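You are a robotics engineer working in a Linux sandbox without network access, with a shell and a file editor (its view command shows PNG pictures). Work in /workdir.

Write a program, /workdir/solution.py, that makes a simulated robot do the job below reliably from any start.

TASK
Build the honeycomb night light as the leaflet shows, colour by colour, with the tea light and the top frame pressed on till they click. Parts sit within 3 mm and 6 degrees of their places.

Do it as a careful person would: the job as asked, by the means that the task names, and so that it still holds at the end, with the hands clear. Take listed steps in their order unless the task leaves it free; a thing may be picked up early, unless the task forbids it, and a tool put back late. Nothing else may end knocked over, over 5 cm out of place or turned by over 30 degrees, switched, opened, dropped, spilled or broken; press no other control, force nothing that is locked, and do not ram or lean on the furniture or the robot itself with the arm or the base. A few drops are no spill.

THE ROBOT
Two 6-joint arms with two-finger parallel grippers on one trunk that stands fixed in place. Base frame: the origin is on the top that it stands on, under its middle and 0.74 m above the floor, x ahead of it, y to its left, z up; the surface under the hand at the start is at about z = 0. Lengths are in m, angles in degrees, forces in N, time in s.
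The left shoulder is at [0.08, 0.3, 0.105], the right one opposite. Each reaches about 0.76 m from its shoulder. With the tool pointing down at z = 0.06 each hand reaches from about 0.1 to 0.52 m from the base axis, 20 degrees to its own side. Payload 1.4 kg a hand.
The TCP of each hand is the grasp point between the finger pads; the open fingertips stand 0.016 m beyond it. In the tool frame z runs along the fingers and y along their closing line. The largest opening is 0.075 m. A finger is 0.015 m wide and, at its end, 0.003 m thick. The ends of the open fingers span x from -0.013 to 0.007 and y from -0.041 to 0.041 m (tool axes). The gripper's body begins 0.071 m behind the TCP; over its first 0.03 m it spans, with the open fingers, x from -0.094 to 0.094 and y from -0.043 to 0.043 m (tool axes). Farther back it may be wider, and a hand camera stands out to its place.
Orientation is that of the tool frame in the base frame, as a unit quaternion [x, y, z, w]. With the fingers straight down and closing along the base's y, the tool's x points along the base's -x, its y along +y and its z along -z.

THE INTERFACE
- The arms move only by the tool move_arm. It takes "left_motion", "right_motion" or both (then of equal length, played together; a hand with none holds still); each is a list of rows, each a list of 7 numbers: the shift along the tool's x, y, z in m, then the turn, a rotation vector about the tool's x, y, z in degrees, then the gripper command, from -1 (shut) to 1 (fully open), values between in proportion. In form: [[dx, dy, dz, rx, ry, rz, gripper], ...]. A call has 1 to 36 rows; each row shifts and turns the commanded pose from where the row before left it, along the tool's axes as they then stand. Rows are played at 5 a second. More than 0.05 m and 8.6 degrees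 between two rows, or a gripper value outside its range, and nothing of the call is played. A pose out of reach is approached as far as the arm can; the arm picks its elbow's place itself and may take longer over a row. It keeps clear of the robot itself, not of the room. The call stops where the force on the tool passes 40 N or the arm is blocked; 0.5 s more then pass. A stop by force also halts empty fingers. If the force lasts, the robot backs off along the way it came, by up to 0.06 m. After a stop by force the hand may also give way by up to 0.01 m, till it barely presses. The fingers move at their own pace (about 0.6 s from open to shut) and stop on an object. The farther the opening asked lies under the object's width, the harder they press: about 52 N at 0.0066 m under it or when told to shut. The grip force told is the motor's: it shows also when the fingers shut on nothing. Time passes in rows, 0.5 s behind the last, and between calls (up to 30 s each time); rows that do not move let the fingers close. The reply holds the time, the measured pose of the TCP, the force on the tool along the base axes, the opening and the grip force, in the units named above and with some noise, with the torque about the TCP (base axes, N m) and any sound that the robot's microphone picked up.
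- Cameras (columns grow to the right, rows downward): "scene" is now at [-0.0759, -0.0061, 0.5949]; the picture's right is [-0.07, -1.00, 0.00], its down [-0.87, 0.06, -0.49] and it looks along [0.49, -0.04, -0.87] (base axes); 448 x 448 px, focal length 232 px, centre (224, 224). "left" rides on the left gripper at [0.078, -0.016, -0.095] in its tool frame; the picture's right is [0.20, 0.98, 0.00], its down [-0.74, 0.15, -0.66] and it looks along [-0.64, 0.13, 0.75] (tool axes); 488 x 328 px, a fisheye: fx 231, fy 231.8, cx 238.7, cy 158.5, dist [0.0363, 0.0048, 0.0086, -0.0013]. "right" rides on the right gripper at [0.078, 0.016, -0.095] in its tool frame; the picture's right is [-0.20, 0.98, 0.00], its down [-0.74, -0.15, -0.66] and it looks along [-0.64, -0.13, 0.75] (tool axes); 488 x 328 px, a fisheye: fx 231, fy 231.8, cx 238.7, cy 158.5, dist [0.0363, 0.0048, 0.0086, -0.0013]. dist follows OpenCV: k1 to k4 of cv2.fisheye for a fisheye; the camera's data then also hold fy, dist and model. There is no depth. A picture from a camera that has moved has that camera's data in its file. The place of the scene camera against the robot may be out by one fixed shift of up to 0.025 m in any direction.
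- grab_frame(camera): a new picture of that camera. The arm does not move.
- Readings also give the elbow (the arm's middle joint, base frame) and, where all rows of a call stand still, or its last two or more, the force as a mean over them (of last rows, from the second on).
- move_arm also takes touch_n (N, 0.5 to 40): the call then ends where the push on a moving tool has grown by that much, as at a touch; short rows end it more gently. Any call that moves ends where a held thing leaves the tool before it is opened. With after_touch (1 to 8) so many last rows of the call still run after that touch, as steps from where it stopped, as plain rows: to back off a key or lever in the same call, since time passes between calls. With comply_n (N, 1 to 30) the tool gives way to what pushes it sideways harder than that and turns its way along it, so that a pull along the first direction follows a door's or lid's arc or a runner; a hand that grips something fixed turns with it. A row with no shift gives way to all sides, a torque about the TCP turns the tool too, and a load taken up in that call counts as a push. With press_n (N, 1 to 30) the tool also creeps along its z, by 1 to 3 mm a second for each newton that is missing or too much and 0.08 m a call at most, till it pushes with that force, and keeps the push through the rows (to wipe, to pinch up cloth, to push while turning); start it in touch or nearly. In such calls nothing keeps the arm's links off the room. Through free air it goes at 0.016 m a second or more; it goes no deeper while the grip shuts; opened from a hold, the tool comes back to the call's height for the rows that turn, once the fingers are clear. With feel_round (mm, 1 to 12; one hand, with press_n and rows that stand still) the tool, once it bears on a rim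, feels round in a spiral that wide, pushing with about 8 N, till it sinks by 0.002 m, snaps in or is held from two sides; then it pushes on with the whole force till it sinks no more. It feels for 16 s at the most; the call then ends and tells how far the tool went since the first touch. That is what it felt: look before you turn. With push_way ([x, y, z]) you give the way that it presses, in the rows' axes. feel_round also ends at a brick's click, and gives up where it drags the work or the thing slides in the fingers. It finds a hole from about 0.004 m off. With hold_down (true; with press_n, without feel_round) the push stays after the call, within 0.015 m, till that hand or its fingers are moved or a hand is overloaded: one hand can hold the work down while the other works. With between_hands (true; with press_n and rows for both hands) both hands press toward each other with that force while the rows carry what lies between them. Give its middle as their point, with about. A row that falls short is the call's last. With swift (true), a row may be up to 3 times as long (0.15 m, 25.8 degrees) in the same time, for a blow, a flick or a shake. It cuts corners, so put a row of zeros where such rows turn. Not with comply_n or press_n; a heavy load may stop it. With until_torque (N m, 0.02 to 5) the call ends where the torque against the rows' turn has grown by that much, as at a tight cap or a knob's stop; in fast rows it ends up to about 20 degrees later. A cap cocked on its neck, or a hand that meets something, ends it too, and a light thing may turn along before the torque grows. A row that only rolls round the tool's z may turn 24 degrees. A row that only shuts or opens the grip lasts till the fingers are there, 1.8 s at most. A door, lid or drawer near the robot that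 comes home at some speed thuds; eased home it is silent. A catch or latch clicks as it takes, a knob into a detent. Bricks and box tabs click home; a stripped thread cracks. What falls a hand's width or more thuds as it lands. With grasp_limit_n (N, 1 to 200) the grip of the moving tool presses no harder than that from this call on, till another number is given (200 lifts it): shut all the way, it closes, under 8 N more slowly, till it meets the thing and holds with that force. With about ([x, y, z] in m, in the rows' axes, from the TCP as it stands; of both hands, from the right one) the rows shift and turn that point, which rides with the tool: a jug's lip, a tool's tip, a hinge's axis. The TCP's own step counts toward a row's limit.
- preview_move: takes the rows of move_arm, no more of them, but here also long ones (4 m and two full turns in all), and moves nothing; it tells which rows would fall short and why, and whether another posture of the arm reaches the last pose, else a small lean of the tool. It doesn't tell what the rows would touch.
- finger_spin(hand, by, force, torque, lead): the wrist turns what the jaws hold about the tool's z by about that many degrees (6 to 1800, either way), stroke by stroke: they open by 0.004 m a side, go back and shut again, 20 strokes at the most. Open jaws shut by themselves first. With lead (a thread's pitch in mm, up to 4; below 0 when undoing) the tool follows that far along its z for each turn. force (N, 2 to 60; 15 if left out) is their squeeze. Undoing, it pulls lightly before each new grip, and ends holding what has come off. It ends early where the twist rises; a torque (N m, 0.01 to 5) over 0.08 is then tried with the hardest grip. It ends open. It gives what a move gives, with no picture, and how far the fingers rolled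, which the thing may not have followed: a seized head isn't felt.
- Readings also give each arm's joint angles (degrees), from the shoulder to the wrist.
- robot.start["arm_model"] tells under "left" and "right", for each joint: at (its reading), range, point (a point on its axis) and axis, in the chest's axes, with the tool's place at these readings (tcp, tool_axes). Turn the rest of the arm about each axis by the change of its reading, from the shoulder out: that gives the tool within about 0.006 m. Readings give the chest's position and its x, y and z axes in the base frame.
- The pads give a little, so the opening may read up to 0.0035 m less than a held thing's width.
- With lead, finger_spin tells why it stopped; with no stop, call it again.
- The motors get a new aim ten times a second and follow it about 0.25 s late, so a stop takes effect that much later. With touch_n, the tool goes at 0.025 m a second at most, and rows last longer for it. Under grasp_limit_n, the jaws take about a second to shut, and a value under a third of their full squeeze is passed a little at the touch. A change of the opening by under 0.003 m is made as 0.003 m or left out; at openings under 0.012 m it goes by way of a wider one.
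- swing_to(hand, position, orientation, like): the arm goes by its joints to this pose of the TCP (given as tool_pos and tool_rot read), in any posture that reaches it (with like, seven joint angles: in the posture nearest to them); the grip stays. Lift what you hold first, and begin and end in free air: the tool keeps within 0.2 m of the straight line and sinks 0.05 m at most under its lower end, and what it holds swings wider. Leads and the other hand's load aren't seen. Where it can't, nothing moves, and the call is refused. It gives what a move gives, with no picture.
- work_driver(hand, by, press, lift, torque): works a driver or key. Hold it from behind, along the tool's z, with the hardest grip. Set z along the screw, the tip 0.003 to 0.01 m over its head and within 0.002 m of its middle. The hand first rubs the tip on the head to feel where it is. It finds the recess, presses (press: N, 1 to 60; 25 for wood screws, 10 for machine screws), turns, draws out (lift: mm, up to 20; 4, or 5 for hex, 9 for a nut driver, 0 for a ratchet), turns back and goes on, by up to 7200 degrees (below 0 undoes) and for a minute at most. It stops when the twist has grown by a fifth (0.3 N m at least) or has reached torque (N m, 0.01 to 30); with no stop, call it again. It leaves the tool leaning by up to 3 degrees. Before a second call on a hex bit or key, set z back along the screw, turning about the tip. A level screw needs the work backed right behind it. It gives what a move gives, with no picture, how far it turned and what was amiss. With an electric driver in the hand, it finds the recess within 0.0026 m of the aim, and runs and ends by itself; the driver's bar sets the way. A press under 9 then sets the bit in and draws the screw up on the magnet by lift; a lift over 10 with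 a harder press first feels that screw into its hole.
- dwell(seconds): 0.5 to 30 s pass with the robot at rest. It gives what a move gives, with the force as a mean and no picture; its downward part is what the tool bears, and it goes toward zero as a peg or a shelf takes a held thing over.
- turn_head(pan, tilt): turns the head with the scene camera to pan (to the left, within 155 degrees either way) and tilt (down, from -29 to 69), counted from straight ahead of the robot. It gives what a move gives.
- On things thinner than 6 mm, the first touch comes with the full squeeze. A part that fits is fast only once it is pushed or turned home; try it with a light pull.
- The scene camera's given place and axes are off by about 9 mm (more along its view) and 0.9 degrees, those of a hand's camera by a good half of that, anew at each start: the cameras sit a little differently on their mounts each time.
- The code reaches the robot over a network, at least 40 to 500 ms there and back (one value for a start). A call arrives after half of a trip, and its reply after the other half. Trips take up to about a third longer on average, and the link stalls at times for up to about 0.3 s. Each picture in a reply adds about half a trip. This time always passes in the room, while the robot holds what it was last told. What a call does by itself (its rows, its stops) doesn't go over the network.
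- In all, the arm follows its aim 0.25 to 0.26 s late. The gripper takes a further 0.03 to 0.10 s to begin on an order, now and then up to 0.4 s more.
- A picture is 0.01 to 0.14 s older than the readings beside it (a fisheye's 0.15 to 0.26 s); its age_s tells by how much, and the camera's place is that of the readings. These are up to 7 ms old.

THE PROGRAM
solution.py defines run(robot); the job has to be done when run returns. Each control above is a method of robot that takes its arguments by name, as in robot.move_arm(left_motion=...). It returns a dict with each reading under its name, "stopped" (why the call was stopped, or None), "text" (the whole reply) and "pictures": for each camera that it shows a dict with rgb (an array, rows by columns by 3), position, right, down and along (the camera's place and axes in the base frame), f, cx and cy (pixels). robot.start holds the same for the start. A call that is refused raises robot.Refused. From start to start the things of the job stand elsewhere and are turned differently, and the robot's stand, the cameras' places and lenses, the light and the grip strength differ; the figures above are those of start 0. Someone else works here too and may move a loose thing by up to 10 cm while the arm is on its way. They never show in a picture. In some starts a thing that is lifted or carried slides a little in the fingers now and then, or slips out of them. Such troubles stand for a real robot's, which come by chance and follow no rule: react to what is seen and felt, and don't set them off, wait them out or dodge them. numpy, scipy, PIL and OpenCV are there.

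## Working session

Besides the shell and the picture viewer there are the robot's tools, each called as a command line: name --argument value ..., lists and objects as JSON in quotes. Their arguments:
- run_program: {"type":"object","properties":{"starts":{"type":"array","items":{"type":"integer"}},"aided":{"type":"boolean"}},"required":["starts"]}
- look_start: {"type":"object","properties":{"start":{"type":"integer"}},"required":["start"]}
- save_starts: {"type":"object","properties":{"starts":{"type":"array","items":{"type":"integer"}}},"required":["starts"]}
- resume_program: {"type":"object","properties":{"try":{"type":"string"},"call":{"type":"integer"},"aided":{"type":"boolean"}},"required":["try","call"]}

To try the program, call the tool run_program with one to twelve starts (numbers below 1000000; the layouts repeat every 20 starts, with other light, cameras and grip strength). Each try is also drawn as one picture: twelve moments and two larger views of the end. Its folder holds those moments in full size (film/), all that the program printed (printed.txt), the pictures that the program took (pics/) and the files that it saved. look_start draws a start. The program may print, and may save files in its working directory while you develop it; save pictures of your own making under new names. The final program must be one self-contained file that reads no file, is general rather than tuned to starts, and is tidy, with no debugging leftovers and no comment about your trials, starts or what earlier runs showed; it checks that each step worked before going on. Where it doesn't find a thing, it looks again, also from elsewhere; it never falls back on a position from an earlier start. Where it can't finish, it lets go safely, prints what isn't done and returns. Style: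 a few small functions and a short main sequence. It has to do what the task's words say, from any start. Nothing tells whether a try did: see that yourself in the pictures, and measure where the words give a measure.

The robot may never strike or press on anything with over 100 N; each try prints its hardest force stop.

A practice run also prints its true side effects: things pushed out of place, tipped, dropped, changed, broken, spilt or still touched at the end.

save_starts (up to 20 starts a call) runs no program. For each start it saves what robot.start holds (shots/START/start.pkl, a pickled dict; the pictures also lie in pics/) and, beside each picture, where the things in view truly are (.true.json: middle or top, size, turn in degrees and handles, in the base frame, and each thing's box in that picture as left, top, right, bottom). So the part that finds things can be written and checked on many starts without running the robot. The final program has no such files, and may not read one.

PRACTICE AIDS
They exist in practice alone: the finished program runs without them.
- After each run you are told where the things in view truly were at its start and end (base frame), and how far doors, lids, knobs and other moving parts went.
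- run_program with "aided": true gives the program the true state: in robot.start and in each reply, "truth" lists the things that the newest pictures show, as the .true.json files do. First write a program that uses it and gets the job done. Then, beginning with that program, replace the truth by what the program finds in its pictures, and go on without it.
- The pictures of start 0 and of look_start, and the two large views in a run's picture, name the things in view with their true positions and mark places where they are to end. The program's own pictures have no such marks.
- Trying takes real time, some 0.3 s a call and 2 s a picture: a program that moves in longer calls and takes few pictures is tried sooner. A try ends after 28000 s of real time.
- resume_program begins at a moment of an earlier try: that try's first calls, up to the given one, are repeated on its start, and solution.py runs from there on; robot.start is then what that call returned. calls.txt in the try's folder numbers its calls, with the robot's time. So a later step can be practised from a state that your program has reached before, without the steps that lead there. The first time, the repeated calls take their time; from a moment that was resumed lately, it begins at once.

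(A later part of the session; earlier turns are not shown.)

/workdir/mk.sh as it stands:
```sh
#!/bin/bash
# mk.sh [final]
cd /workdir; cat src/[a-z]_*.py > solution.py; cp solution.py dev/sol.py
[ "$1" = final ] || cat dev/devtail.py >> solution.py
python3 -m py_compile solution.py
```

```bash
cd /workdir && cat src/d_job.py && cat dev/hooks.py
```

```text
# ---------------------------------------------------------------- finding things

class Bench:
    """The two arms, and the plate with all that is built on it."""

    def __init__(self, robot):
        self.robot = robot
        self.arms = [Arm(robot, "left"), Arm(robot, "right")]
        self.from_base = pose(z=-BOARD_TOP)
        self.plate = self.home = None
        self.filled = []

    def scene(self):
        for arm in self.arms:
            arm.park()
        picture = self.robot.grab_frame(camera="scene")["pictures"]["scene"]
        return View(picture, self.from_base @ camera_pose(picture))

    def built(self, kind):
        return [Part(kind, self.plate.pose @ seat) for name, seat in self.filled if name == kind]

    def fill(self, kind, seat):
        self.filled.append((kind, seat))
        self.plate.shape.add_shape(SHAPES[kind], seat)


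def find(view, kind, near, blockers, built=()):
    """The nearest part of this kind that a hand's picture shows, or None."""
    for part in sorted(spot(view, kind, near, (170, 170), built, 0.3), key=lambda part: apart(part.pose, near)):
        ok = measure(view, part, blockers)
        D("find", kind, twist(part.pose), part.score, part.shares)
        if ok:
            return part
    return None


def survey(bench):
    """Finds the plate with both hands, and lets each arm learn its errors along the board."""
    for arm in bench.arms:
        arm.find_fingertips()
    rough = spot(bench.scene(), "plate", pose(330), (250, 450))[0].pose
    for arm in bench.arms:
        arm.board, seen = arm.board @ rough, None
        for turn in (0, 40, -35):
            arm.go(arm.outward(pose()) @ pose(rz=turn * arm.side) @ pose(-40, 0, 110, ry=-20), pace=38)
            view = arm.look()
            seen = view.sure and find(view, "plate", pose(), [arm.fingers]) or seen
        if not seen:
            raise Trouble(f"the {arm.name} camera does not show the plate")
        bench.plate = bench.plate or Part("plate", seen.pose, plate_shape())
        arm.cell = pose(*GRID * np.round((seen.pose - bench.plate.pose)[:2, 3] / GRID))
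        for x, y in ((30, 150), (10, 270)):
            arm.go(pose(x, y * arm.side, CLEAR_HEIGHT, ry=-10), pace=38)
            arm.look()
        D(arm.name, "errors", arm.errors)
        arm.park()
    bench.home = bench.plate.pose
    turn = heading(rough) + np.mean([arm.errors[5] for arm in bench.arms])
    bench.from_base = pose(*bench.home[:2, 3], rz=-turn) @ pose(*-rough[:2, 3], -BOARD_TOP)


def search(bench, kind, count, closely):
    """Rough places of loose parts: from the scene camera, or else from the hands' cameras."""
    plate, built = bench.plate, bench.built(kind)
    hints = spot(bench.scene(), kind, plate.pose, (260, 480), built, 0.55)[:count]
    if hints and not closely:
        return hints
    for arm in bench.arms:
        for x, y in ((0, 290), (0, 150), (-20, 20), (110, 40), (110, 170), (110, 290)):
            arm.go(arm.outward(pose(x, y * arm.side, 110) @ bench.home) @ pose(ry=-20), pace=38)
            part = find(arm.look(), kind, arm.hand, [arm.fingers, plate], built)
            if part:
                arm.park()
                return [part]
        arm.park()
    raise Trouble(f"no {kind} part is to be seen")


# ---------------------------------------------------------------- choosing a grip

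def width(kind):
    return 2 * (LIGHT_RADIUS if kind == "light" else BAR_RADIUS)


def entry_height(kind):
    return RING_TOP if kind == "light" else DOWEL_TOP


def grips(kind):
    """Upright poses of the hand on a part, in the part's frame."""
    if kind == "light":
        return [pose(z=10.5, rz=turn) for turn in range(0, 360, 30)]
    middles = [hexagon_side(k) for k in (0, 2, 4)] if kind == "frame" else [pose(z=-2)]
    return [middle @ pose(rz=turn) for middle in middles for turn in (0, 180)]


def plans(arm, part, seat, plate):
    """Ways for this arm to take the part and set it on the seat: cost, grip, turned seat."""
    period = 30 if part.kind == "light" else part.shape.period
    for upright, turn in itertools.product(grips(part.kind), range(0, 360, period)):
        turned = seat @ pose(rz=turn)
        goal = plate.pose @ turned
        stops = (pose(z=10) @ part.pose, goal, at_height(goal, entry_height(part.kind) + 5))
        spin = max(abs(arm.joints(stop @ upright)[5]) for stop in stops[:2])
        if spin > 125 or part.kind == "light" and round(heading(turned @ upright)) % 60:
            continue
        for lean in sorted(range(-20, 38, 3), key=lambda lean: abs(lean - 7)):
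            grip = upright @ pose(z=max(0, 1 + abs(lean) / 10 - (part.pose @ upright)[2, 3]), ry=-lean)
            if min(leeway(arm.joints(stop @ grip)) for stop in stops) > 1.5:
                yield abs(lean - 7) + (spin / 40) ** 2, grip, turned
                break


def choose(bench, parts, seats):
    """Shares the parts out among the seats so that no hand leans much, and gives the first move."""
    costs = np.array([[[min((plan[0] for plan in plans(arm, part, seat, bench.plate)), default=99)
                        for arm in bench.arms] for seat in seats] for part in parts])
    i, j = min(zip(*linear_sum_assignment(costs.min(2) ** 2)), key=lambda pair: costs[pair].min())
    D("costs", costs.min(2).round().tolist(), i, j)
    return bench.arms[costs[i, j].argmin()], parts[i], j


def crowding(view, part, grip, opening):
    """Share of the fingertips' landing places where the picture shows something else."""
    busy = ((view.hsv[..., 2] > 1.6) | (view.hsv[..., 1] > 0.4)) * view.uncovered([part])
    patch = lattice([8, 2, 0], [2, 1, 1]) + [0, opening / 2 + 2.5, 4]
    points = moved(part.pose @ grip, np.vstack([patch, patch * [1, -1, 1]]))
    return sample(busy, view.project(points), cv2.INTER_NEAREST).mean()


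def best_plan(arm, part, seat, plate, view=None):
    """The grip, the turned seat and the opening that cost least."""
    ways = [(cost + abs(room - 15) / 3 + (40 * crowding(view, part, grip, width(part.kind) + room) if view else 0),
             grip, turned, width(part.kind) + room)
            for cost, grip, turned in plans(arm, part, seat, plate) for room in (15, 8)]
    if not ways:
        raise Trouble(f"the {arm.name} arm cannot take the {part.kind} part to its place")
    return min(ways, key=lambda way: way[0])[1:]


# ---------------------------------------------------------------- handling

def track(view, part, blockers, spread, reach):
    """Measures a part anew; it counts as tilted or slid only if the picture clearly shows that."""
    place, share = view.fit(part, blockers, spread, reach)
    kept = share
    for wider in (None, (9, 2, 6, 0, 15, 3)):
        trial = Part(part.kind, place)
        trial.pose, _ = view.fit(trial, blockers, LOOSE, wider)
        loose, better = view.fit(trial, blockers, LOOSE)
        D("    track %.2f %.2f" % (kept, better), twist(inv(place) @ loose))
        if better > share + 0.07:
            place, share = loose, better
        if share > 0.7:
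            break
    if share < 0.45:
        raise Trouble(f"the {part.kind} part is not where it should be")
    part.pose = place


def pick(bench, arm, hint, seat):
    """Grips a part and gives its seat, turned to suit that grip."""
    plate = bench.plate
    grip, _, arm.opening = best_plan(arm, hint, seat, plate)
    above = at_height(hint.pose @ grip, 65 if apart(hint.pose, plate.pose) > 110 else CLEAR_HEIGHT)
    arm.go(at_height(above, CLEAR_HEIGHT), above, pace=38)
    view = arm.look()
    part = find(view, hint.kind, hint.pose, [arm.fingers, plate], bench.built(hint.kind))
    if not part or apart(part.pose, hint.pose) > 45:
        raise Trouble(f"the {hint.kind} part is not where it was seen")
    arm.grip, turned, arm.opening = best_plan(arm, part, seat, plate, view)
    D("plan", arm.name, "lean %.0f" % -np.degrees(np.arcsin(-arm.grip[2, 0])), arm.opening, "heading %.0f %.0f" % (heading(part.pose @ arm.grip), heading(turned @ arm.grip)))
    hand = part.pose @ arm.grip
    arm.go(at_height(hand, above[2, 3]), pose(z=22) @ hand, pace=15)
    track(arm.look(), part, [arm.fingers, plate], RESTING, (3, 3, 0, 0, 0, 0))
    arm.hover(part.pose, 2)
    track(arm.look(), part, [arm.fingers, plate], RESTING, (3, 3, 0, 0, 0, 0))
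    arm.steer(part.pose, 0 if part.kind == "light" else 20, 1.5)
    arm.dip((part.pose @ arm.grip)[2, 3])
    arm.open_to(0)
    if abs(arm.gap + 1 - width(part.kind)) > 3:
        raise Trouble(f"the grip missed the {part.kind} part")
    track(arm.look(), part, [arm.fingers, plate], [5, 5, 0.1, 1, 0.1, 5], (4, 4, 0, 0, 0, 3))
    D("  closed gap %.1f" % arm.gap, twist(inv(arm.grip) @ inv(part.pose) @ arm.hand))
    arm.held, arm.grip, arm.source = part, inv(part.pose) @ arm.hand, part.pose
    return turned


def watch(arm, plate):
    """Measures the held part, if any, and the plate anew."""
    view, blockers = arm.look(), [arm.fingers]
    if arm.held:
        if arm.gap < width(arm.held.kind) - 5:
            raise Trouble(f"the {arm.held.kind} part slipped out")
        arm.held.pose = arm.hand @ inv(arm.grip)
        track(view, arm.held, [arm.fingers, plate], GRIPPED, None)
        arm.grip = inv(arm.held.pose) @ arm.hand
        blockers.append(arm.held)
    for reach in ((3, 3, 0, 0, 0, 2), (24, 24, 0, 0, 0, 8)):
        place, share = view.fit(plate, blockers, RESTING, reach)
        D("    plate %.2f" % share, twist(place)[[0, 1, 5]])
        if share > 0.45:
            plate.pose = place
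            return view
    raise Trouble("the plate is not where it was")


def carry(arm, plate, seat):
    over = at_height(plate.pose @ seat, DOWEL_TOP + 15) @ arm.grip
    way = (arm.hand - plate.pose)[:2, 3]
    edge = pose(*-unit(way) * max(0, norm(way) - 100 - arm.held.shape.radius)) @ arm.hand
    arm.go(pose(z=30) @ arm.hand, at_height(edge, over[2, 3]), over)
    watch(arm, plate)
    D("  over", twist(inv(plate.pose @ seat) @ arm.held.pose))


def thread(arm, plate, seat):
    """Starts the held part on its dowels, or into the ring."""
    part, entry = arm.held, entry_height(arm.held.kind)
    lever, depth = {"light": (0, 0), "frame": (DOWEL_CIRCLE, 3)}.get(part.kind, (DOWEL_CIRCLE / 2, 3))
    for _ in range(4):
        arm.hover(at_height(plate.pose @ seat, entry - 2), 7)
        for _ in range(5):
            watch(arm, plate)
            D("  hover", twist(inv(at_height(plate.pose @ seat, entry)) @ part.pose))
            if arm.steer(at_height(plate.pose @ seat, entry), lever, 0.7):
                break
        arm.dip(arm.hand[2, 3] - part.pose[2, 3] + entry - depth - 3)
        watch(arm, plate)
        D("  dipped", twist(inv(at_height(plate.pose @ seat, entry)) @ part.pose))
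        if part.pose[2, 3] < entry - depth:
            return
        arm.go(pose(z=10) @ arm.hand)
    raise Trouble(f"the {part.kind} part does not go on")


def let_go(arm):
    arm.held = None
    arm.open_to(arm.gap + 10)
    arm.go(at_height(arm.hand, CLEAR_HEIGHT), pace=12)


def put(bench, arm, seat):
    """Sets the held part on its seat, and edges the loose plate back toward where it stood."""
    plate, kind = bench.plate, arm.held.kind
    carry(arm, plate, seat)
    thread(arm, plate, seat)
    if kind != "light":
        back = np.clip((bench.home - plate.pose)[:2, 3], -2, 2)
        arm.go(pose(*back, 4 if kind == "frame" else 2.5) @ plate.pose @ seat @ arm.grip, pace=5)
    let_go(arm)


def height_over(bench, arm, kind, seat):
    """How far above its seat the hand's camera shows the part; None if it is not there."""
    plate = bench.plate
    view = arm.look()
    part = Part(kind, plate.pose @ seat)
    place, share = view.fit(plate, [arm.fingers, part], RESTING, (4, 4, 0, 0, 0, 3))
    plate.pose = place if share > 0.45 else plate.pose
    results = []
    for height in np.arange(0, entry_height(kind) - seat[2, 3], 3):
        part.pose = plate.pose @ seat @ pose(z=height)
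        results.append(view.fit(part, [arm.fingers, plate], [0.1, 0.1, 3, 1, 1, 0.3]))
    seen, best = max(results, key=lambda result: result[1])
    D("  seated %.2f" % best, twist(inv(plate.pose @ seat) @ seen), "plate %.2f" % share, twist(inv(bench.home) @ plate.pose)[[0, 1, 5]])
    return seen[2, 3] - seat[2, 3] if best > 0.5 else None


def press(plate, touches, opening, most):
    """Sets the fingertips on a part and pushes harder and harder. Tells whether it clicked."""
    for arm, touch in touches:
        arm.opening, arm.grip = opening, pose()
        arm.go(at_height(plate.pose @ touch, CLEAR_HEIGHT), pace=38)
        arm.hover(plate.pose @ touch, 6)
        arm.look()
        arm.steer(arm.hand_at(arm.nearest_joints(plate.pose @ touch)), 0, 1.5)
    for arm, touch in touches:
        arm.dip(touch[2, 3])
    starts, clicked = [(arm, arm.q) for arm, _ in touches], False
    for force, (arm, start) in itertools.product(range(4, most + 1, 4), starts):
        arm.push(start, force)
        clicked = bool(arm.reply.get("heard"))
        if clicked:
            break
    D("   press", clicked, force, arm.reply[arm.name + "_force"], (arm.hand - arm.hand_at(start))[:3, 3])
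    for arm, _ in touches:
        arm.push(arm.q, 0)
    for arm, _ in touches:
        arm.go(at_height(arm.hand, CLEAR_HEIGHT), pace=12)
    return clicked


def press_home(bench, arm, kind, seat, height):
    """One hand presses beside the flame or on a bar; the frame needs both, on opposite links."""
    if kind == "frame":
        top = seat[2, 3] + height + BAR_HEIGHT
        left = hexagon_side(2, top) @ pose(rz=180) @ pose(rx=-12)
        right = hexagon_side(5, top - BAR_HEIGHT / 2) @ pose(rx=12)
        return press(bench.plate, list(zip(bench.arms, (left, right))), 3, 32)
    top, opening, most = (LIGHT_HEIGHT, 21, 36) if kind == "light" else (BAR_HEIGHT - height, 3, 8)
    touch = pose(*seat[:2, 3], seat[2, 3] + height + top, rz=heading(inv(bench.plate.pose) @ arm.hand))
    return press(bench.plate, [(arm, touch)], opening, most)


def make_fast(bench, arm, kind, seat):
    """Checks that the part lies on its seat, and presses it there if it has to click or hangs."""
    clicked = kind in LAYERS
    for _ in range(4):
        height = height_over(bench, arm, kind, seat)
        if height is None:
            raise Trouble(f"the {kind} part is not on its place")
        if clicked and height < 2.5:
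            return
        clicked |= press_home(bench, arm, kind, seat, height)
    raise Trouble(f"the {kind} part does not go home")


def back_off(arm):
    """Leaves the hand empty and high; a part that it still holds goes back where it came from."""
    if arm.held and arm.gap > 5:
        source = pose(z=1.5) @ arm.source @ arm.grip
        arm.go(at_height(arm.hand, CLEAR_HEIGHT), pace=8)
        arm.go(at_height(source, CLEAR_HEIGHT), source, pace=15)
    let_go(arm)


def install(bench, kind, seats):
    """Fills the seats with parts of one kind, trying again after a trouble."""
    troubles = 0
    while seats:
        arm = turned = None
        try:
            arm, hint, index = choose(bench, search(bench, kind, len(seats), troubles % 3 == 2), seats)
            try:
                turned = pick(bench, arm, hint, seats[index])
                put(bench, arm, turned)
            except Trouble as trouble:
                D("TROUBLE", trouble)
                back_off(arm)
                if turned is None or apart(arm.hand, bench.plate.pose) > 70:
                    raise
            make_fast(bench, arm, kind, turned)
            bench.fill(kind, seats.pop(index))
            troubles = 0
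        except Trouble as trouble:
            D("TROUBLE2", trouble)
            troubles += 1
            if troubles > 6:
                raise


def steps():
    yield "light", [pose(z=PLATE_TOP)]
    for layer, colour in enumerate(LAYERS):
        yield colour, [hexagon_side(k, PLATE_TOP + layer * BAR_HEIGHT) for k in range(layer % 2, 6, 2)]
    yield "frame", [pose(z=PLATE_TOP + len(LAYERS) * BAR_HEIGHT)]


def run(robot):
    bench, todo = Bench(robot), list(steps())
    try:
        survey(bench)
        for kind, seats in todo:
            install(bench, kind, seats)
    except Trouble as trouble:
        print(f"Stopped: {trouble}. Not done:", ", ".join(f"{len(seats)} {kind}" for kind, seats in todo if seats))
    for arm in bench.arms:
        arm.park()
"""Development wrapper: logging, overlays, experiments."""
import numpy as np, cv2, pickle, os, time, traceback, sys
from base import Logged
np.set_printoptions(precision=2,suppress=True,linewidth=170,floatmode='fixed',sign=' ')
class NS:
    def __init__(s,g): s.__dict__=g
def wrap(g):
    S=NS(g);inner=g.get('run')
    def run(robot):
        R=Logged(robot);views=[];dbg=open('dbg.txt','w')
        def D(*a):
            print('#%d'%(len(R.log)-1),*a,file=dbg,flush=True)
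        g['D']=D
        def after(r):
            if 'clock' not in r: return
            x=[l for l in r['text'].split('\n') if not l.startswith(('left_','right_','clock','chest','head pan','left joints allow','right joints allow'))]
            if x or r['stopped']: D('TEXT',r['clock'],x)
        R.after=after
        vinit=S.View.__init__;vsnap=S.View.snap
        def init(v,p,c):
            vinit(v,p,c);v.rec=dict(call=len(R.log)-1,sets=[]);views.append(v.rec)
        def snap(v,place,points,tangents,*a,**k):
            out=vsnap(v,place,points,tangents,*a,**k)
            v.rec['sets'].append((v.project(S.moved(out[0],points)).astype(np.float32),out[1],k.get('lines',False)))
            return out
        S.View.__init__=init;S.View.snap=snap
        vfit=S.View.fit
        def fit(v,part,blockers,*a,**k):
            before=part.pose.copy();out=vfit(v,part,blockers,*a,**k)
            v.rec.setdefault('fits',[]).append(dict(kind=part.kind,before=before,out=out,camera=v.camera.copy(),a=a,k=k,blockers=[(b.kind,b.pose.copy()) for b in blockers if b is not part]))
            return out
        S.View.fit=fit
        look=S.Arm.look
        def lk(a,*x,**k):
            before=a.hand;v=look(a,*x,**k);v.rec.update(camera=v.camera.copy(),hand=a.hand,q=a.q,errors=a.errors,slack=a.slack,cell=a.cell,knowledge=a.knowledge,gap=a.gap,arm=a.name,sure=v.sure,board=a.board,mount=a.mount,before=before)
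            d=a.hand[:3,3]-before[:3,3]
            if not v.sure or np.abs(d).max()>3.5: D('look',a.name,v.sure,'jump',d)
            return v
        S.Arm.look=lk
        t=time.time()
        try:
            if os.path.exists('/workdir/dev/exp.py'):
                import exp;exp.run(S,R,D)
            else: inner(R)
        except BaseException:
            traceback.print_exc(file=dbg);print("CRASH")
        finally:
            R.grab_frame(camera='scene')
            D('end real %.0fs cpu %.0fs'%(time.time()-t,time.process_time()))
            R.save();pickle.dump(views,open('views.pkl','wb'))
    return run

def restore(S,R,run,call):
    """Arms and plate as they were in an earlier run."""
    L=pickle.load(open(f'/workdir/runs/{run}/log.pkl','rb'));V=[v for v in pickle.load(open(f'/workdir/runs/{run}/views.pkl','rb')) if v['call']<=call]
    now=R.start;R.start=L[0][2];arms=[S.Arm(R,n) for n in ('left','right')];R.start=now
    for a in arms:
        C=a.command@S.TCP
        for n,k,r in L[1:call+1]:
            for row in k.get(a.name+'_motion',[]): C=C@S.pose(*np.array(row[:6])*[1000,1000,1000,1,1,1]);a.opening=37.5*(row[6]+1)
        a.command=C@np.linalg.inv(S.TCP);a.read(now);mine=[v for v in V if v.get('arm')==a.name];v=mine[-1]
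        [setattr(a,k,v[k]) for k in ('board','mount','errors','slack','cell','knowledge')]
    pl=[f for v in V for f in v.get('fits',[]) if f['kind']=='plate'][-1]['out'][0]
    return arms,S.Part('plate',pl,S.plate_shape())
```

```bash
cd /workdir && cat dev/devtail.py dev/base.py dev/show.py; ls dev runs; nproc; free -g; ./mk.sh; ls -la solution.py
```

```text
# ---- development wrapper
import sys as _sys
_sys.path.insert(0, '/workdir/dev')
import hooks as _hooks
run = _hooks.wrap(globals())
import numpy as np, pickle, time
from scipy.spatial.transform import Rotation as Rot
def rz(a): return Rot.from_euler('z',a,degrees=True).as_matrix()
def ry(a): return Rot.from_euler('y',a,degrees=True).as_matrix()
def rx(a): return Rot.from_euler('x',a,degrees=True).as_matrix()
D0=np.diag([-1.,1,-1])
def down(yaw,pitch=0): return rz(yaw)@ry(-pitch)@D0
def T(R=None,p=None):
    M=np.eye(4)
    if R is not None: M[:3,:3]=R
    if p is not None: M[:3,3]=p
    return M
def pose(r,h): return T(Rot.from_quat(r[h+'_tool_rot']).as_matrix(),r[h+'_tool_pos'])
def joints(r,h): return np.delete(np.array(r[h+'_joint angles']),2)
SG={'left':1,'right':-1}
def fk(h,q):
    s=SG[h]
    R=rz(-s*q[0]);p=np.array([0.06,0.3*s,0.105])+R@[0.02,0,0]
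    R=R@ry(q[1]);p=p+R@[0,0,0.264]
    R=R@ry(q[2]-90);p=p+R@[0.245,0,0.06]
    R=R@ry(q[3]-90);p=p+R@[0,0,-0.074]
    R=R@rx(s*(q[4]-90))@rz(s*q[5]);p=p+R@[-0.044,0,-0.1663]
    return T(R@D0,p)
def ik(h,M):
    s=SG[h]
    R=M[:3,:3]@D0
    w=M[:3,3]-R@[-0.044,0,-0.1663]-[0.06,0.3*s,0.105]
    a1=np.degrees(np.arctan2(w[1],w[0]))
    sm,a5,a6=Rot.from_matrix(rz(-a1)@R).as_euler('YXZ',degrees=True)
    e=rz(-a1)@w+ry(sm)@[0,0,0.074]-[0.02,0,0]
    l1,l2=0.264,np.hypot(0.245,0.06);d=np.hypot(e[0],e[2])
    c=(d*d-l1*l1-l2*l2)/(2*l1*l2)
    if abs(c)>1: return np.full(6,np.nan)
    b=np.arccos(c)
    q2=np.degrees(np.arctan2(e[0],e[2])-np.arctan2(l2*np.sin(b),l1+l2*c))
    q3=np.degrees(b)+np.degrees(np.arctan2(0.06,0.245))
    return np.array([-s*a1,q2,q3,sm+180-q2-q3,90+s*a5,s*a6])
def row(A,B,g):
    D=np.linalg.inv(A)@B
    return [float(v) for v in (*D[:3,3],*Rot.from_matrix(D[:3,:3]).as_rotvec(degrees=True),g)]
def line(A,B,step=0.03,ang=7):
    rv=Rot.from_matrix(A[:3,:3].T@B[:3,:3]).as_rotvec()
    n=int(max(1,np.ceil(np.linalg.norm(B[:3,3]-A[:3,3])/step),np.ceil(np.degrees(np.linalg.norm(rv))/ang)))
    return [T(A[:3,:3]@Rot.from_rotvec(rv*i/n).as_matrix(),A[:3,3]+(B[:3,3]-A[:3,3])*i/n) for i in range(n+1)]
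def rows(A,B,g,**k):
    L=line(A,B,**k)
    return [row(a,b,g) for a,b in zip(L,L[1:])]
class Logged:
    def __init__(s,robot): s.robot=robot;s.log=[('start',{},robot.start)];s.start=robot.start;s.Refused=robot.Refused;s.tag='';s.after=lambda r:0
    def __getattr__(s,n):
        def f(**k):
            t=time.time();r=getattr(s.robot,n)(**k);s.log.append((n,dict(k,tag=s.tag,real=time.time()-t),r));s.after(r);return r
        return f
    def save(s): pickle.dump(s.log,open('log.pkl','wb'))
"""show.py run call[,call..] [zoom] [crop l,t,r,b] [cols] [raw] -> v/a.png"""
import sys,pickle,glob,cv2,numpy as np
from vis0 import draw,tile
run=glob.glob('/workdir/runs/'+sys.argv[1]+'*')[0] if not glob.glob('/workdir/runs/'+sys.argv[1]) else '/workdir/runs/'+sys.argv[1]
L=pickle.load(open(run+'/log.pkl','rb'));V=pickle.load(open(run+'/views.pkl','rb'))
z=int(sys.argv[3]) if len(sys.argv)>3 else 2
crop=eval(sys.argv[4]) if len(sys.argv)>4 else None
cols=int(sys.argv[5]) if len(sys.argv)>5 else 2
ims=[]
for c in map(int,sys.argv[2].split(',')):
    v=min(V,key=lambda v:abs(v['call']-c+0.1));p=list(L[v['call']][2]['pictures'].values())[0];sets=[]
    for uv,ok,lines in ([] if len(sys.argv)>6 else v['sets']):
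        if not lines: sets+=[(uv[ok],(0,255,0)),(uv[~ok],(255,0,255))]
    im=np.ascontiguousarray(draw(p,sets,z,crop));cv2.putText(im,str(v['call']),(4,16),0,.6,(0,255,255),2);ims.append(im)
h=max(i.shape[0] for i in ims);w=max(i.shape[1] for i in ims)
ims=[np.pad(i,((0,h-i.shape[0]),(0,w-i.shape[1]),(0,0))) for i in ims]
cv2.imwrite('/workdir/v/a.png',tile(ims,min(cols,len(ims))))
dev:
__pycache__
an1.py
base.py
cal.py
cal1.pkl
cal1.py
cal2.py
cal3.py
cal4.py
col.py
devtail.py
exp1.py
exp2.py
hooks.py
reach.py
rp.py
show.py
sol.py
t1.py
t2.py
t3.py
t4.py
t5.py
t6.py
t7.py
t8.py
vis0.py

runs:
002_start0
003_start0
004_start0
005_start11
005_start12
006_start12
007_start0
007_start21
007_start42
008_start0
008_start21
008_start42
009_start0
010_start0
010_start11
011_start0
011_start11
011_start12
011_start2
011_start3
011_start4
012_start12
2
               total        used        free      shared  buff/cache   available
Mem:               3           0           3           0           0           3
Swap:              0           0           0
-rw-r--r-- 1 agent agent 50512 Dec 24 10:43 solution.py
```

run_program --starts '[3,5,6]' --aided true

```text
start 3: the program ran to its end; ended at 1111 s after 587 calls; force stops 0; side effects: none; picture: runs/013_start3/film.png
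truly, at the start (base frame, m): dowelled hexagon plate middle [0.368, -0.013, 0.051], turned -91.0 degrees; blue drilled bar middle [0.314, 0.164, 0.031], turned -1.0 degrees; blue drilled bar middle [0.417, -0.139, 0.031], turned -1.0 degrees; blue drilled bar middle [0.426, 0.261, 0.031], turned -1.0 degrees; green drilled bar middle [0.423, 0.111, 0.031], turned -1.0 degrees; green drilled bar middle [0.315, 0.214, 0.031], turned -1.0 degrees; green drilled bar middle [0.306, -0.186, 0.031], turned -1.0 degrees; yellow drilled bar middle [0.316, 0.264, 0.031], turned -1.0 degrees; yellow drilled bar middle [0.416, -0.189, 0.031], turned -1.0 degrees; yellow drilled bar middle [0.424, 0.161, 0.031], turned -1.0 degrees; red drilled bar middle [0.307, -0.136, 0.031], turned -1.0 degrees; red drilled bar middle [0.425, 0.211, 0.031], turned -1.0 degrees; red drilled bar middle [0.313, 0.114, 0.031], turned -1.0 degrees; battery tea light middle [0.355, 0.323, 0.038], turned -91.0 degrees; hexagon top frame middle [0.362, -0.301, 0.032], turned -91.0 degrees; black craft board middle [0.368, -0.013, 0.014], turned -91.0 degrees
truly, at the end (base frame, m): dowelled hexagon plate middle [0.361, -0.012, 0.051], turned -92.0 degrees; blue drilled bar middle [0.339, 0.029, 0.032], turned 28.0 degrees; blue drilled bar middle [0.409, -0.014, 0.032], turned 88.0 degrees; green drilled bar middle [0.314, -0.01, 0.042], turned -92.0 degrees; green drilled bar middle [0.384, -0.054, 0.042], turned 28.0 degrees; yellow drilled bar middle [0.337, -0.053, 0.052], turned -31.0 degrees; yellow drilled bar middle [0.339, 0.03, 0.052], turned 28.0 degrees; yellow drilled bar middle [0.409, -0.013, 0.052], turned -93.0 degrees; red drilled bar middle [0.314, -0.01, 0.062], turned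 -92.0 degrees; battery tea light middle [0.361, -0.012, 0.046], turned -145.0 degrees; hexagon top frame middle [0.362, -0.012, 0.074], turned -92.0 degrees
Stopped: no frame part is to be seen. Not done: 1 frame

start 5: the program ran to its end; ended at 904 s after 599 calls; force stops 0; side effects: none; picture: runs/013_start5/film.png
truly, at the start (base frame, m): dowelled hexagon plate middle [0.359, -0.033, 0.051], turned -88.0 degrees; blue drilled bar middle [0.295, 0.14, 0.031], turned 2.0 degrees; blue drilled bar middle [0.416, -0.156, 0.031], turned 2.0 degrees; blue drilled bar middle [0.402, 0.243, 0.031], turned 2.0 degrees; green drilled bar middle [0.407, 0.093, 0.031], turned 2.0 degrees; green drilled bar middle [0.294, 0.19, 0.031], turned 2.0 degrees; green drilled bar middle [0.308, -0.21, 0.031], turned 2.0 degrees; yellow drilled bar middle [0.292, 0.239, 0.031], turned 2.0 degrees; yellow drilled bar middle [0.418, -0.206, 0.031], turned 2.0 degrees; yellow drilled bar middle [0.405, 0.143, 0.031], turned 2.0 degrees; red drilled bar middle [0.306, -0.16, 0.031], turned 2.0 degrees; red drilled bar middle [0.404, 0.193, 0.031], turned 2.0 degrees; red drilled bar middle [0.297, 0.09, 0.031], turned 2.0 degrees; battery tea light middle [0.328, 0.301, 0.038], turned -88.0 degrees; hexagon top frame middle [0.369, -0.321, 0.032], turned -88.0 degrees; black craft board middle [0.359, -0.033, 0.014], turned -88.0 degrees
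truly, at the end (base frame, m): dowelled hexagon plate middle [0.357, -0.034, 0.051], turned -87.0 degrees; blue drilled bar middle [0.331, 0.006, 0.032], turned 33.0 degrees; blue drilled bar middle [0.405, -0.032, 0.032], turned 93.0 degrees; green drilled bar middle [0.31, -0.037, 0.042], turned -87.0 degrees; green drilled bar middle [0.379, 0.008, 0.042], turned -27.0 degrees; yellow drilled bar middle [0.405, -0.032, 0.052], turned 93.0 degrees; yellow drilled bar middle [0.332, 0.006, 0.052], turned 32.0 degrees; red drilled bar middle [0.379, 0.008, 0.062], turned -27.0 degrees; red drilled bar middle [0.31, -0.037, 0.062], turned -87.0 degrees; battery tea light middle [0.357, -0.034, 0.046], turned -158.0 degrees; hexagon top frame middle [0.357, -0.034, 0.074], turned -87.0 degrees
Stopped: no frame part is to be seen. Not done: 1 frame

start 6: the program ran to its end; ended at 343 s after 197 calls; force stops 0; side effects: none; picture: runs/013_start6/film.png
truly, at the start (base frame, m): dowelled hexagon plate middle [0.341, -0.04, 0.051], turned -92.0 degrees; blue drilled bar middle [0.29, 0.137, 0.031], turned -2.0 degrees; blue drilled bar middle [0.387, -0.167, 0.031], turned -2.0 degrees; blue drilled bar middle [0.404, 0.232, 0.031], turned -2.0 degrees; green drilled bar middle [0.398, 0.082, 0.031], turned -2.0 degrees; green drilled bar middle [0.292, 0.187, 0.031], turned -2.0 degrees; green drilled bar middle [0.275, -0.213, 0.031], turned -2.0 degrees; yellow drilled bar middle [0.294, 0.237, 0.031], turned -2.0 degrees; yellow drilled bar middle [0.385, -0.217, 0.031], turned -2.0 degrees; yellow drilled bar middle [0.4, 0.132, 0.031], turned -2.0 degrees; red drilled bar middle [0.278, -0.163, 0.031], turned -2.0 degrees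; red drilled bar middle [0.402, 0.182, 0.031], turned -2.0 degrees; red drilled bar middle [0.288, 0.087, 0.031], turned -2.0 degrees; battery tea light middle [0.335, 0.295, 0.038], turned -92.0 degrees; hexagon top frame middle [0.329, -0.328, 0.032], turned -92.0 degrees; black craft board middle [0.341, -0.04, 0.014], turned -92.0 degrees
truly, at the end (base frame, m): dowelled hexagon plate middle [0.341, -0.04, 0.051], turned -92.0 degrees; blue drilled bar middle [0.29, 0.137, 0.031], turned -2.0 degrees; blue drilled bar middle [0.387, -0.167, 0.031], turned -2.0 degrees; blue drilled bar middle [0.404, 0.232, 0.031], turned -2.0 degrees; green drilled bar middle [0.398, 0.082, 0.031], turned -2.0 degrees; green drilled bar middle [0.292, 0.187, 0.031], turned -2.0 degrees; green drilled bar middle [0.275, -0.213, 0.031], turned -2.0 degrees; yellow drilled bar middle [0.294, 0.237, 0.031], turned -2.0 degrees; yellow drilled bar middle [0.385, -0.217, 0.031], turned -2.0 degrees; yellow drilled bar middle [0.4, 0.132, 0.031], turned -2.0 degrees; red drilled bar middle [0.278, -0.163, 0.031], turned -2.0 degrees; red drilled bar middle [0.402, 0.182, 0.031], turned -2.0 degrees; red drilled bar middle [0.288, 0.087, 0.031], turned -2.0 degrees; battery tea light middle [0.236, 0.304, 0.038], turned -104.0 degrees; hexagon top frame middle [0.329, -0.328, 0.032], turned -92.0 degrees
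Stopped: no light part is to be seen. Not done: 1 light, 3 blue, 3 green, 3 yellow, 3 red, 1 frame
```

```bash
cd /workdir && for s in 3 5; do echo == $s; grep -v "track\|    plate\|hover\|steer" runs/013_start$s/dbg.txt | cut -c1-170 | grep -n "TROUBLE\|TEXT\|press\|seated\|look\|errors\|tips\|end"; done; echo == 6; cut -c1-170 runs/013_start6/dbg.txt | head -60
```

```text
== 3
1:#2 tips left [ 2.84  3.53  1.80] 1.0429474372148713
2:#4 tips right [-4.40 -2.23  0.32] 0.1675386211257033
3:#7 look left True jump [-13.32  -2.86   0.81]
7:#13 look left True jump [ 5.91 -4.57  1.16]
8:#15 left errors [-1.38  0.81  0.03 -0.04  0.06  3.61  1.43 -0.54  0.28  1.42 -0.19  2.08 -1.51 -1.14  0.59  0.55 -0.18  0.00]
9:#18 look right True jump [ 4.35 -4.92  4.90]
13:#24 look right True jump [-4.41 -0.37  1.23]
14:#26 right errors [ 3.88  2.06  0.03  0.03  0.09  3.34 -1.20 -0.25 -0.54 -0.95  0.34 -2.76 -2.24  0.48  0.77  0.18  0.07  0.27]
21:#48   seated 0.71 [ 0.03 -0.05  0.62  0.61  0.70 -0.02] plate 0.96 [ 0.17 -0.10  0.16]
22:#61 TEXT 127.9 ['heard: snap']
23:#61    press True 24 [-0.7, 0.7, 19.0] [-0.46 -0.33 -4.42]
24:#64   seated 0.78 [ 0.02 -0.03 -0.37  0.18  0.74 -0.02] plate 0.94 [-0.01 -0.01  0.04]
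31:#89   seated 0.79 [ 0.01 -0.09 -1.18  1.33 -0.30  0.10] plate 0.90 [-0.49  0.37 -0.26]
38:#123   seated 0.86 [-0.01  0.00  1.16 -0.11 -0.12  0.10] plate 0.90 [-1.54  1.87  0.26]
45:#146   seated 0.98 [ 0.00  0.04 -0.16 -0.59 -0.20 -0.02] plate 0.90 [-1.76  0.00 -0.08]
52:#176   seated 0.73 [ 0.01 -0.05 -0.28  0.74  0.44 -0.04] plate 0.83 [-2.09 -1.01 -0.31]
59:#204   seated 0.83 [ 0.02  0.04  0.70 -0.91  0.41  0.08] plate 0.78 [-3.05 -1.17  0.09]
66:#230   seated 0.80 [-0.03  0.09  0.02 -1.27  0.24  0.02] plate 0.78 [-3.53 -0.75  0.12]
73:#259   seated 0.77 [ 0.02  0.09  0.14 -1.35  0.26 -0.06] plate 0.80 [-4.29 -1.26  0.48]
80:#287   seated 0.88 [ 0.02 -0.02  0.27  0.30  0.01  0.41] plate 0.77 [-5.51 -0.79 -0.21]
87:#322   seated 0.96 [-0.01  0.03 -0.28 -0.31 -0.13 -0.42] plate 0.79 [-5.67 -0.33 -0.15]
94:#350   seated 0.83 [ 0.01 -0.06  0.51  0.88  0.22 -0.20] plate 0.74 [-6.00  0.09 -0.11]
101:#371   seated 0.87 [-0.00  0.00  0.19 -0.20  0.03  0.24] plate 0.76 [-6.61 -0.38 -0.25]
108:#392   seated 0.85 [-0.02  0.07 -0.85 -0.87 -0.05 -0.02] plate 0.75 [-6.49  0.09 -0.55]
115:#420   seated 0.72 [ 0.03  0.27  1.75 -0.18 -0.42  0.01] plate 0.62 [-6.51  0.02 -0.40]
116:#421 TEXT 786.6 ['left hand out of reach, approached as far as the arm can: row 13 (row 13: the arm would meet the other arm; short by 0.01 m and 1.0 degrees)']
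117:#421 TROUBLE2 the left arm stopped: out of reach
118:#451 TROUBLE2 no frame part is to be seen
119:#478 TROUBLE2 no frame part is to be seen
120:#505 TROUBLE2 no frame part is to be seen
121:#516 look left True jump [ 3.97 -0.07  2.98]
122:#532 TROUBLE2 no frame part is to be seen
123:#559 TROUBLE2 no frame part is to be seen
124:#568 look left True jump [-0.58 -1.38  5.47]
125:#570 look left True jump [-0.72  0.16 -4.05]
126:#586 TROUBLE2 no frame part is to be seen
127:#587 end real 1427s cpu 45s
== 5
1:#2 tips left [-4.27  1.61 -5.05] 0.6756513753703436
2:#4 tips right [-0.17  0.36 -7.00] 0.06620328431191634
3:#7 look left True jump [ 1.78  8.74  2.97]
7:#15 left errors [-2.31 -2.75  0.07  0.01  0.02 -2.65 -1.55 -0.49  0.02  0.44 -1.01  2.22 -1.82 -0.54  0.61  0.02  0.07  0.08]
8:#18 look right True jump [  6.40 -10.97   5.37]
12:#24 look right True jump [ 6.22  4.16  0.86]
13:#26 right errors [-0.08 11.16  0.17  0.01  0.07 -4.04  0.54 -0.38 -0.44 -1.21  2.19  3.07 -1.78  0.38  0.57 -0.14 -0.05 -0.16]
20:#50   seated 0.68 [ 0.02  0.02  0.93 -0.59  0.42  0.00] plate 0.97 [ 0.17 -0.11  0.09]
21:#62 TEXT 109.2 ['heard: snap']
22:#62    press True 24 [-2.3, 2.1, 19.7] [-0.70  0.80 -4.32]
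23:#65   seated 0.78 [ 0.00 -0.00 -0.03  0.11  0.39 -0.00] plate 0.96 [ 0.18 -0.04  0.12]
30:#91   seated 0.83 [-0.01  0.00 -0.70  0.05 -0.54  0.01] plate 0.91 [-0.45 -0.47  0.42]
37:#116   seated 0.94 [-0.01 -0.06 -0.34  0.50  0.07 -0.03] plate 0.94 [ 0.92 -1.72  0.64]
44:#150   seated 0.78 [ 0.01  0.03  0.76 -0.35  0.55  0.10] plate 0.87 [-0.78 -0.69  0.25]
51:#178   seated 0.81 [ 0.00 -0.01  0.28 -0.03  0.16 -0.07] plate 0.85 [-0.45 -0.86  0.50]
58:#203   seated 0.83 [ 0.02 -0.06  0.26  0.80  0.48 -0.20] plate 0.90 [-1.41 -0.78  0.57]
65:#231   seated 0.81 [-0.01  0.05  0.45 -0.69  0.49 -0.03] plate 0.86 [-2.07 -1.23  0.86]
72:#258   seated 0.72 [ 0.01 -0.03  0.02  0.47  0.45 -0.19] plate 0.85 [-2.18 -1.40  1.12]
79:#284   seated 1.00 [ 0.00 -0.05  0.83  0.55  0.54  0.04] plate 0.82 [-1.56 -1.42  0.96]
86:#309   seated 0.85 [ 0.02 -0.07 -0.28  0.97 -0.06  0.10] plate 0.80 [-1.80 -0.64  0.78]
93:#339   seated 0.91 [ 0.02 -0.07 -0.17  0.86  0.11 -0.05] plate 0.89 [-1.94 -0.75  0.69]
100:#362   seated 0.89 [ 0.03  0.06 -0.14 -0.83  0.28 -0.06] plate 0.82 [-2.10 -1.14  0.75]
107:#400   seated 0.85 [-0.01  0.06 -0.20 -0.76  0.00 -0.00] plate 0.81 [-2.04 -1.21  0.83]
114:#432   seated 0.83 [-0.02  0.24  1.41 -0.13 -0.65 -0.08] plate 0.65 [-1.91 -1.00  1.01]
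115:#433 TEXT 641.2 ['left hand out of reach, approached as far as the arm can: row 13 (row 13: the arm would meet the other arm; short by 0.015 m and 1.0 degrees)']
116:#433 TROUBLE2 the left arm stopped: out of reach
117:#463 TROUBLE2 no frame part is to be seen
118:#490 TROUBLE2 no frame part is to be seen
119:#517 TROUBLE2 no frame part is to be seen
120:#544 TROUBLE2 no frame part is to be seen
121:#571 TROUBLE2 no frame part is to be seen
122:#580 look left True jump [ 0.60 -0.02  3.88]
123:#598 TROUBLE2 no frame part is to be seen
124:#599 end real 1212s cpu 45s
== 6
#2 tips left [-4.51 -2.04  1.06] 0.587916506338713
#4 tips right [ 2.43 -2.75  4.05] 0.34840735783118404
#7 look left True jump [-4.08 -0.53  2.59]
#7 find plate [-20.24  10.18  -0.00   0.00   0.00  -0.16] 0.677391 [90]
#9 find plate [-20.24   9.92  -0.00  -0.00   0.00  -0.09] 0.7616031 [92]
#11 find plate [-20.08  10.13  -0.00   0.01  -0.00  -0.12] 0.7191787 [92]
#15 left errors [-2.09  0.33  0.15 -0.01  0.06  2.85  0.77 -0.22 -0.41  0.54 -0.29 -0.02 -2.51 -0.63  0.79  0.32  0.02 -0.10]
#18 look right True jump [15.90 -3.74  3.50]
#18 find plate [-0.28  9.97 -0.01 -0.01  0.00 -0.01] 0.71935815 [90]
#20 find plate [-0.32  9.93 -0.00 -0.00  0.00 -0.13] 0.83543533 [98]
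#22 find plate [-0.04  9.78 -0.00 -0.00  0.00 -0.03] 0.6643163 [95]
#26 right errors [-9.76 -7.06 -0.01 -0.00  0.08  2.00 -0.92 -0.33 -0.27  0.25  2.10 -2.32 -1.92  0.57  0.86 -0.41 -0.46  0.21]
#30 find light [-29.85 215.13   0.00   0.00   0.00  -0.50] 0.49247804 [26]
#30 find light [-31.85 167.13   0.00   0.00   0.00  -0.50] 0.34940943 [21]
#34 find light [-19.55  58.03   0.00   0.00   0.00  -0.50] 0.39329764 [35]
#34 find light [  4.45 -25.97   0.00   0.00   0.00  -0.50] 0.37030017 [21]
#36 find light [222.13 -53.13   0.00   0.00   0.00  -0.50] 0.31269416 [31]
#36 find light [244.13 166.87   0.00   0.00   0.00  -0.50] 0.31389582 [47]
#38 find light [242.40 152.82   0.00   0.00   0.00  -0.50] 0.34315768 [38]
#40 find light [243.96 136.81   0.00   0.00   0.00  -0.50] 0.34418756 [45]
#47 find light [-42.21 -30.21   0.00   0.00   0.00  -0.50] 0.4349433 [26]
#47 find light [-20.21 -44.21   0.00   0.00   0.00  -0.50] 0.31598267 [27]
#47 find light [19.79 27.79  0.00  0.00  0.00 -0.50] 0.35638118 [33]
#49 find light [222.55 -49.09   0.00   0.00   0.00  -0.50] 0.37708837 [40]
#54 TROUBLE2 no light part is to be seen
#61 find light [-16.92  58.94   0.00   0.00   0.00  -0.50] 0.4660599 [27]
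#61 find light [-42.92 -33.06   0.00   0.00   0.00  -0.50] 0.33254042 [31]
#61 find light [  5.08 -27.06   0.00   0.00   0.00  -0.50] 0.43233252 [41]
#65 find light [236.39 153.72  -0.00  -0.00   0.00   0.16] 0.3644175 [66]
#66 costs [[24.0]] 0 0
#68 look left False jump [ 0.00  0.00  0.00]
#68 find light [244.39 129.72   0.00   0.00   0.00  -0.50] 0.3704987 [26]
#68 TROUBLE the light part is not where it was seen
#70 TROUBLE2 the light part is not where it was seen
#74 find light [-37.52 217.80   0.00   0.00   0.00  -0.50] 0.35068122 [34]
#74 find light [-31.52 169.80   0.00   0.00   0.00  -0.50] 0.30715662 [19]
#76 find light [122.35 -10.35   0.00   0.00   0.00  -0.50] 0.43915308 [24]
#78 find light [-65.73  10.07   0.00   0.00   0.00  -0.50] 0.36896947 [29]
#78 find light [-17.73  58.07   0.00   0.00   0.00  -0.50] 0.47686735 [28]
#78 find light [-41.73 -29.93   0.00   0.00   0.00  -0.50] 0.32014453 [30]
#78 find light [  6.27 -25.93   0.00   0.00   0.00  -0.50] 0.40397853 [26]
#78 find light [22.27 -7.93  0.00  0.00  0.00 -0.50] 0.34386703 [41]
#80 look left True jump [-0.55 -1.30  5.24]
#80 find light [250.53 152.66   0.00   0.00   0.00  -0.50] 0.39378408 [38]
#82 find light [240.39 139.77   0.00   0.00   0.00  -0.50] 0.3381106 [37]
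#82 find light [260.39  83.77   0.00   0.00   0.00  -0.50] 0.33027226 [34]
#91 find light [-29.34 -42.48   0.00   0.00   0.00  -0.50] 0.3312301 [17]
#91 find light [20.66 31.52  0.00  0.00  0.00 -0.50] 0.36777073 [34]
#93 find light [230.52 -59.41   0.00   0.00   0.00  -0.50] 0.40965638 [44]
#95 find light [229.49 -58.78   0.00   0.00   0.00  -0.50] 0.5152889 [52]
#98 TROUBLE2 no light part is to be seen
#103 find light [120.34 -10.08   0.00   0.00   0.00  -0.50] 0.42693695 [36]
#105 find light [-65.13   9.96   0.00   0.00   0.00  -0.50] 0.39988992 [28]
#105 find light [-19.13  57.96   0.00   0.00   0.00  -0.50] 0.43342304 [24]
#105 find light [  4.87 -26.04   0.00   0.00   0.00  -0.50] 0.3721461 [28]
#107 find light [251.99 152.73   0.00   0.00   0.00  -0.50] 0.42002437 [40]
#109 find light [244.77 142.13   0.00   0.00   0.00  -0.50] 0.35657698 [36]
#109 find light [260.77  82.13   0.00   0.00   0.00  -0.50] 0.32576573 [25]
#118 find light [-42.65 -30.31   0.00   0.00   0.00  -0.50] 0.36056066 [29]
#118 find light [-16.65 -42.31   0.00   0.00   0.00  -0.50] 0.3152588 [24]
```

View /workdir/runs/013_start6/film.png

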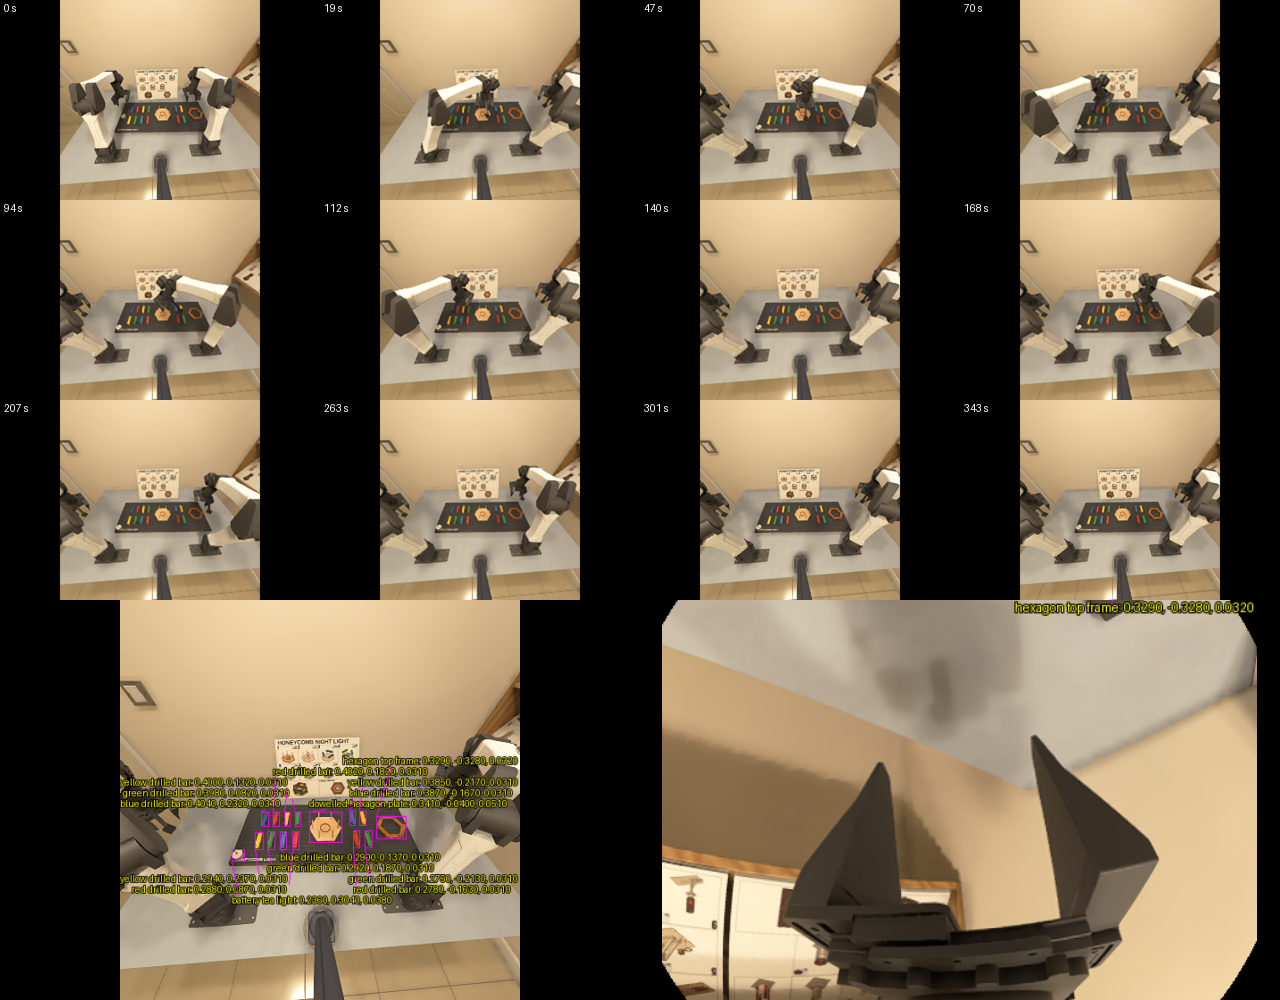

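```bash
cd /workdir && cat dev/exp2.py dev/rp.py dev/t4.py; ls runs/013_start6 runs/013_start6/pics | head -30; du -sh runs/013_start5/*; df -h . | tail -1
```

```text
import numpy as np, hooks
from numpy.linalg import inv,norm
def run(S,R,D):
    pose,twist=S.pose,S.twist
    arms,plate=hooks.restore(S,R,'011_start12',435)
    for k,seats in list(S.steps())[:-1]:
        for s in seats: plate.shape.add_shape(S.SHAPES[k],s)
    fr=S.Part('frame',plate.pose@pose(z=50))
    def go(a,*h,**k):
        a.go(*h,**k);q=a.nearest_joints(h[-1]);D('go',a.name,'dq',a.q-q,'dx',a.hand[:3,3]-a.hand_at(q)[:3,3])
    def see(a):
        v=a.look();fr.pose,sh=v.fit(fr,[a.fingers,plate],[.5,.5,3,3,3,1],(2,2,3,0,0,0));plate.pose,s2=v.fit(plate,[a.fingers,fr],S.RESTING,(3,3,0,0,0,0))
        D('frame %.2f %.2f'%(sh,s2),twist(inv(plate.pose)@fr.pose),twist(plate.pose)[[0,1,5]])
    a=arms[1];q=a.q;a.resync();D('resync',a.q-q,a.reply['clock'])
    def over(a,k):
        H=lambda z:min([plate.pose@S.hexagon_side(k,z)@pose(rz=f) for f in (0,180)],key=lambda m:abs(S.heading(m)))@pose(rx=-a.side*12)
        a.opening=3;go(a,H(110),H(90));see(a);go(a,H(66 if k%2==0 else 61),pace=10);see(a);D('at',twist(inv(H(66))@a.hand));a.dip(55 if k%2==0 else 50);see(a)
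    over(arms[0],2);D('A',S.press([arms[0]],36));see(arms[0])
    over(arms[1],5);D('B',S.press(arms,32));see(arms[0]);see(arms[1])
    for a in arms: go(a,S.at_height(a.hand,100));see(a)
import sol as S, pickle, glob, numpy as np, cv2
from numpy.linalg import inv,norm
from vis0 import draw,tile
np.set_printoptions(precision=2,suppress=True,linewidth=190,floatmode='fixed',sign=' ')
def load(run):
    run='/workdir/runs/'+run;run=(glob.glob(run) or glob.glob(run+'*'))[0]
    L=pickle.load(open(run+'/log.pkl','rb'));V={v['call']:v for v in pickle.load(open(run+'/views.pkl','rb'))}
    for c,v in V.items(): v['p']=list(L[c][2]['pictures'].values())[0]
    return L,V
def view(v): return S.View(v['p'],v['camera'].copy())
def fingers(v): return S.Part('f',v['hand'],S.finger_shape(v['gap']))
from rp import *
import json
for n in range(20):
    st=pickle.load(open(f'shots/{n}/start.pkl','rb'));p=st['pictures']['scene'];v=S.View(p,S.pose(z=-19)@S.camera_pose(p))
    pl=S.spot(v,'plate',S.pose(330),(250,450));s='%d pl %s'%(n,['%.2f'%c.score for c in pl])
    T=json.load(open(f'shots/{n}/pics/000_scene.true.json'))['things']
    sh=np.array(T[0]['centre'][:2])*1000-pl[0].pose[:2,3];s+='%s %.0f'%(sh.round().astype(int),(S.heading(pl[0].pose)-T[0]['yaw']-90+30)%60-30)
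    for k in ('light','frame',*S.LAYERS):
        s+=' '+k[0]+':'+','.join('%.0f/%.0f'%(100*c.score,min([norm(np.array(t['centre'][:2])*1000-c.pose[:2,3]-sh) for t in T if k in t['name']]+[999])) for c in S.spot(v,k,pl[0].pose,(230,460),least=.3))
    print(s)
runs/013_start6:
calls.txt
dbg.txt
film
film.png
log.pkl
pics
printed.txt
solution.py
views.pkl

runs/013_start6/pics:
000_left.json
000_left.png
000_right.json
000_right.png
000_scene.json
000_scene.png
002_left.json
002_left.png
005_right.json
005_right.png
006_scene.json
006_scene.png
008_left.json
008_left.png
012_left.json
012_left.png
015_left.json
015_left.png
16K	runs/013_start5/calls.txt
28K	runs/013_start5/dbg.txt
1.9M	runs/013_start5/film
932K	runs/013_start5/film.png
118M	runs/013_start5/log.pkl
62M	runs/013_start5/pics
4.0K	runs/013_start5/printed.txt
52K	runs/013_start5/solution.py
3.2M	runs/013_start5/views.pkl
/dev/vda        252G  2.4G   79G   3% /
```

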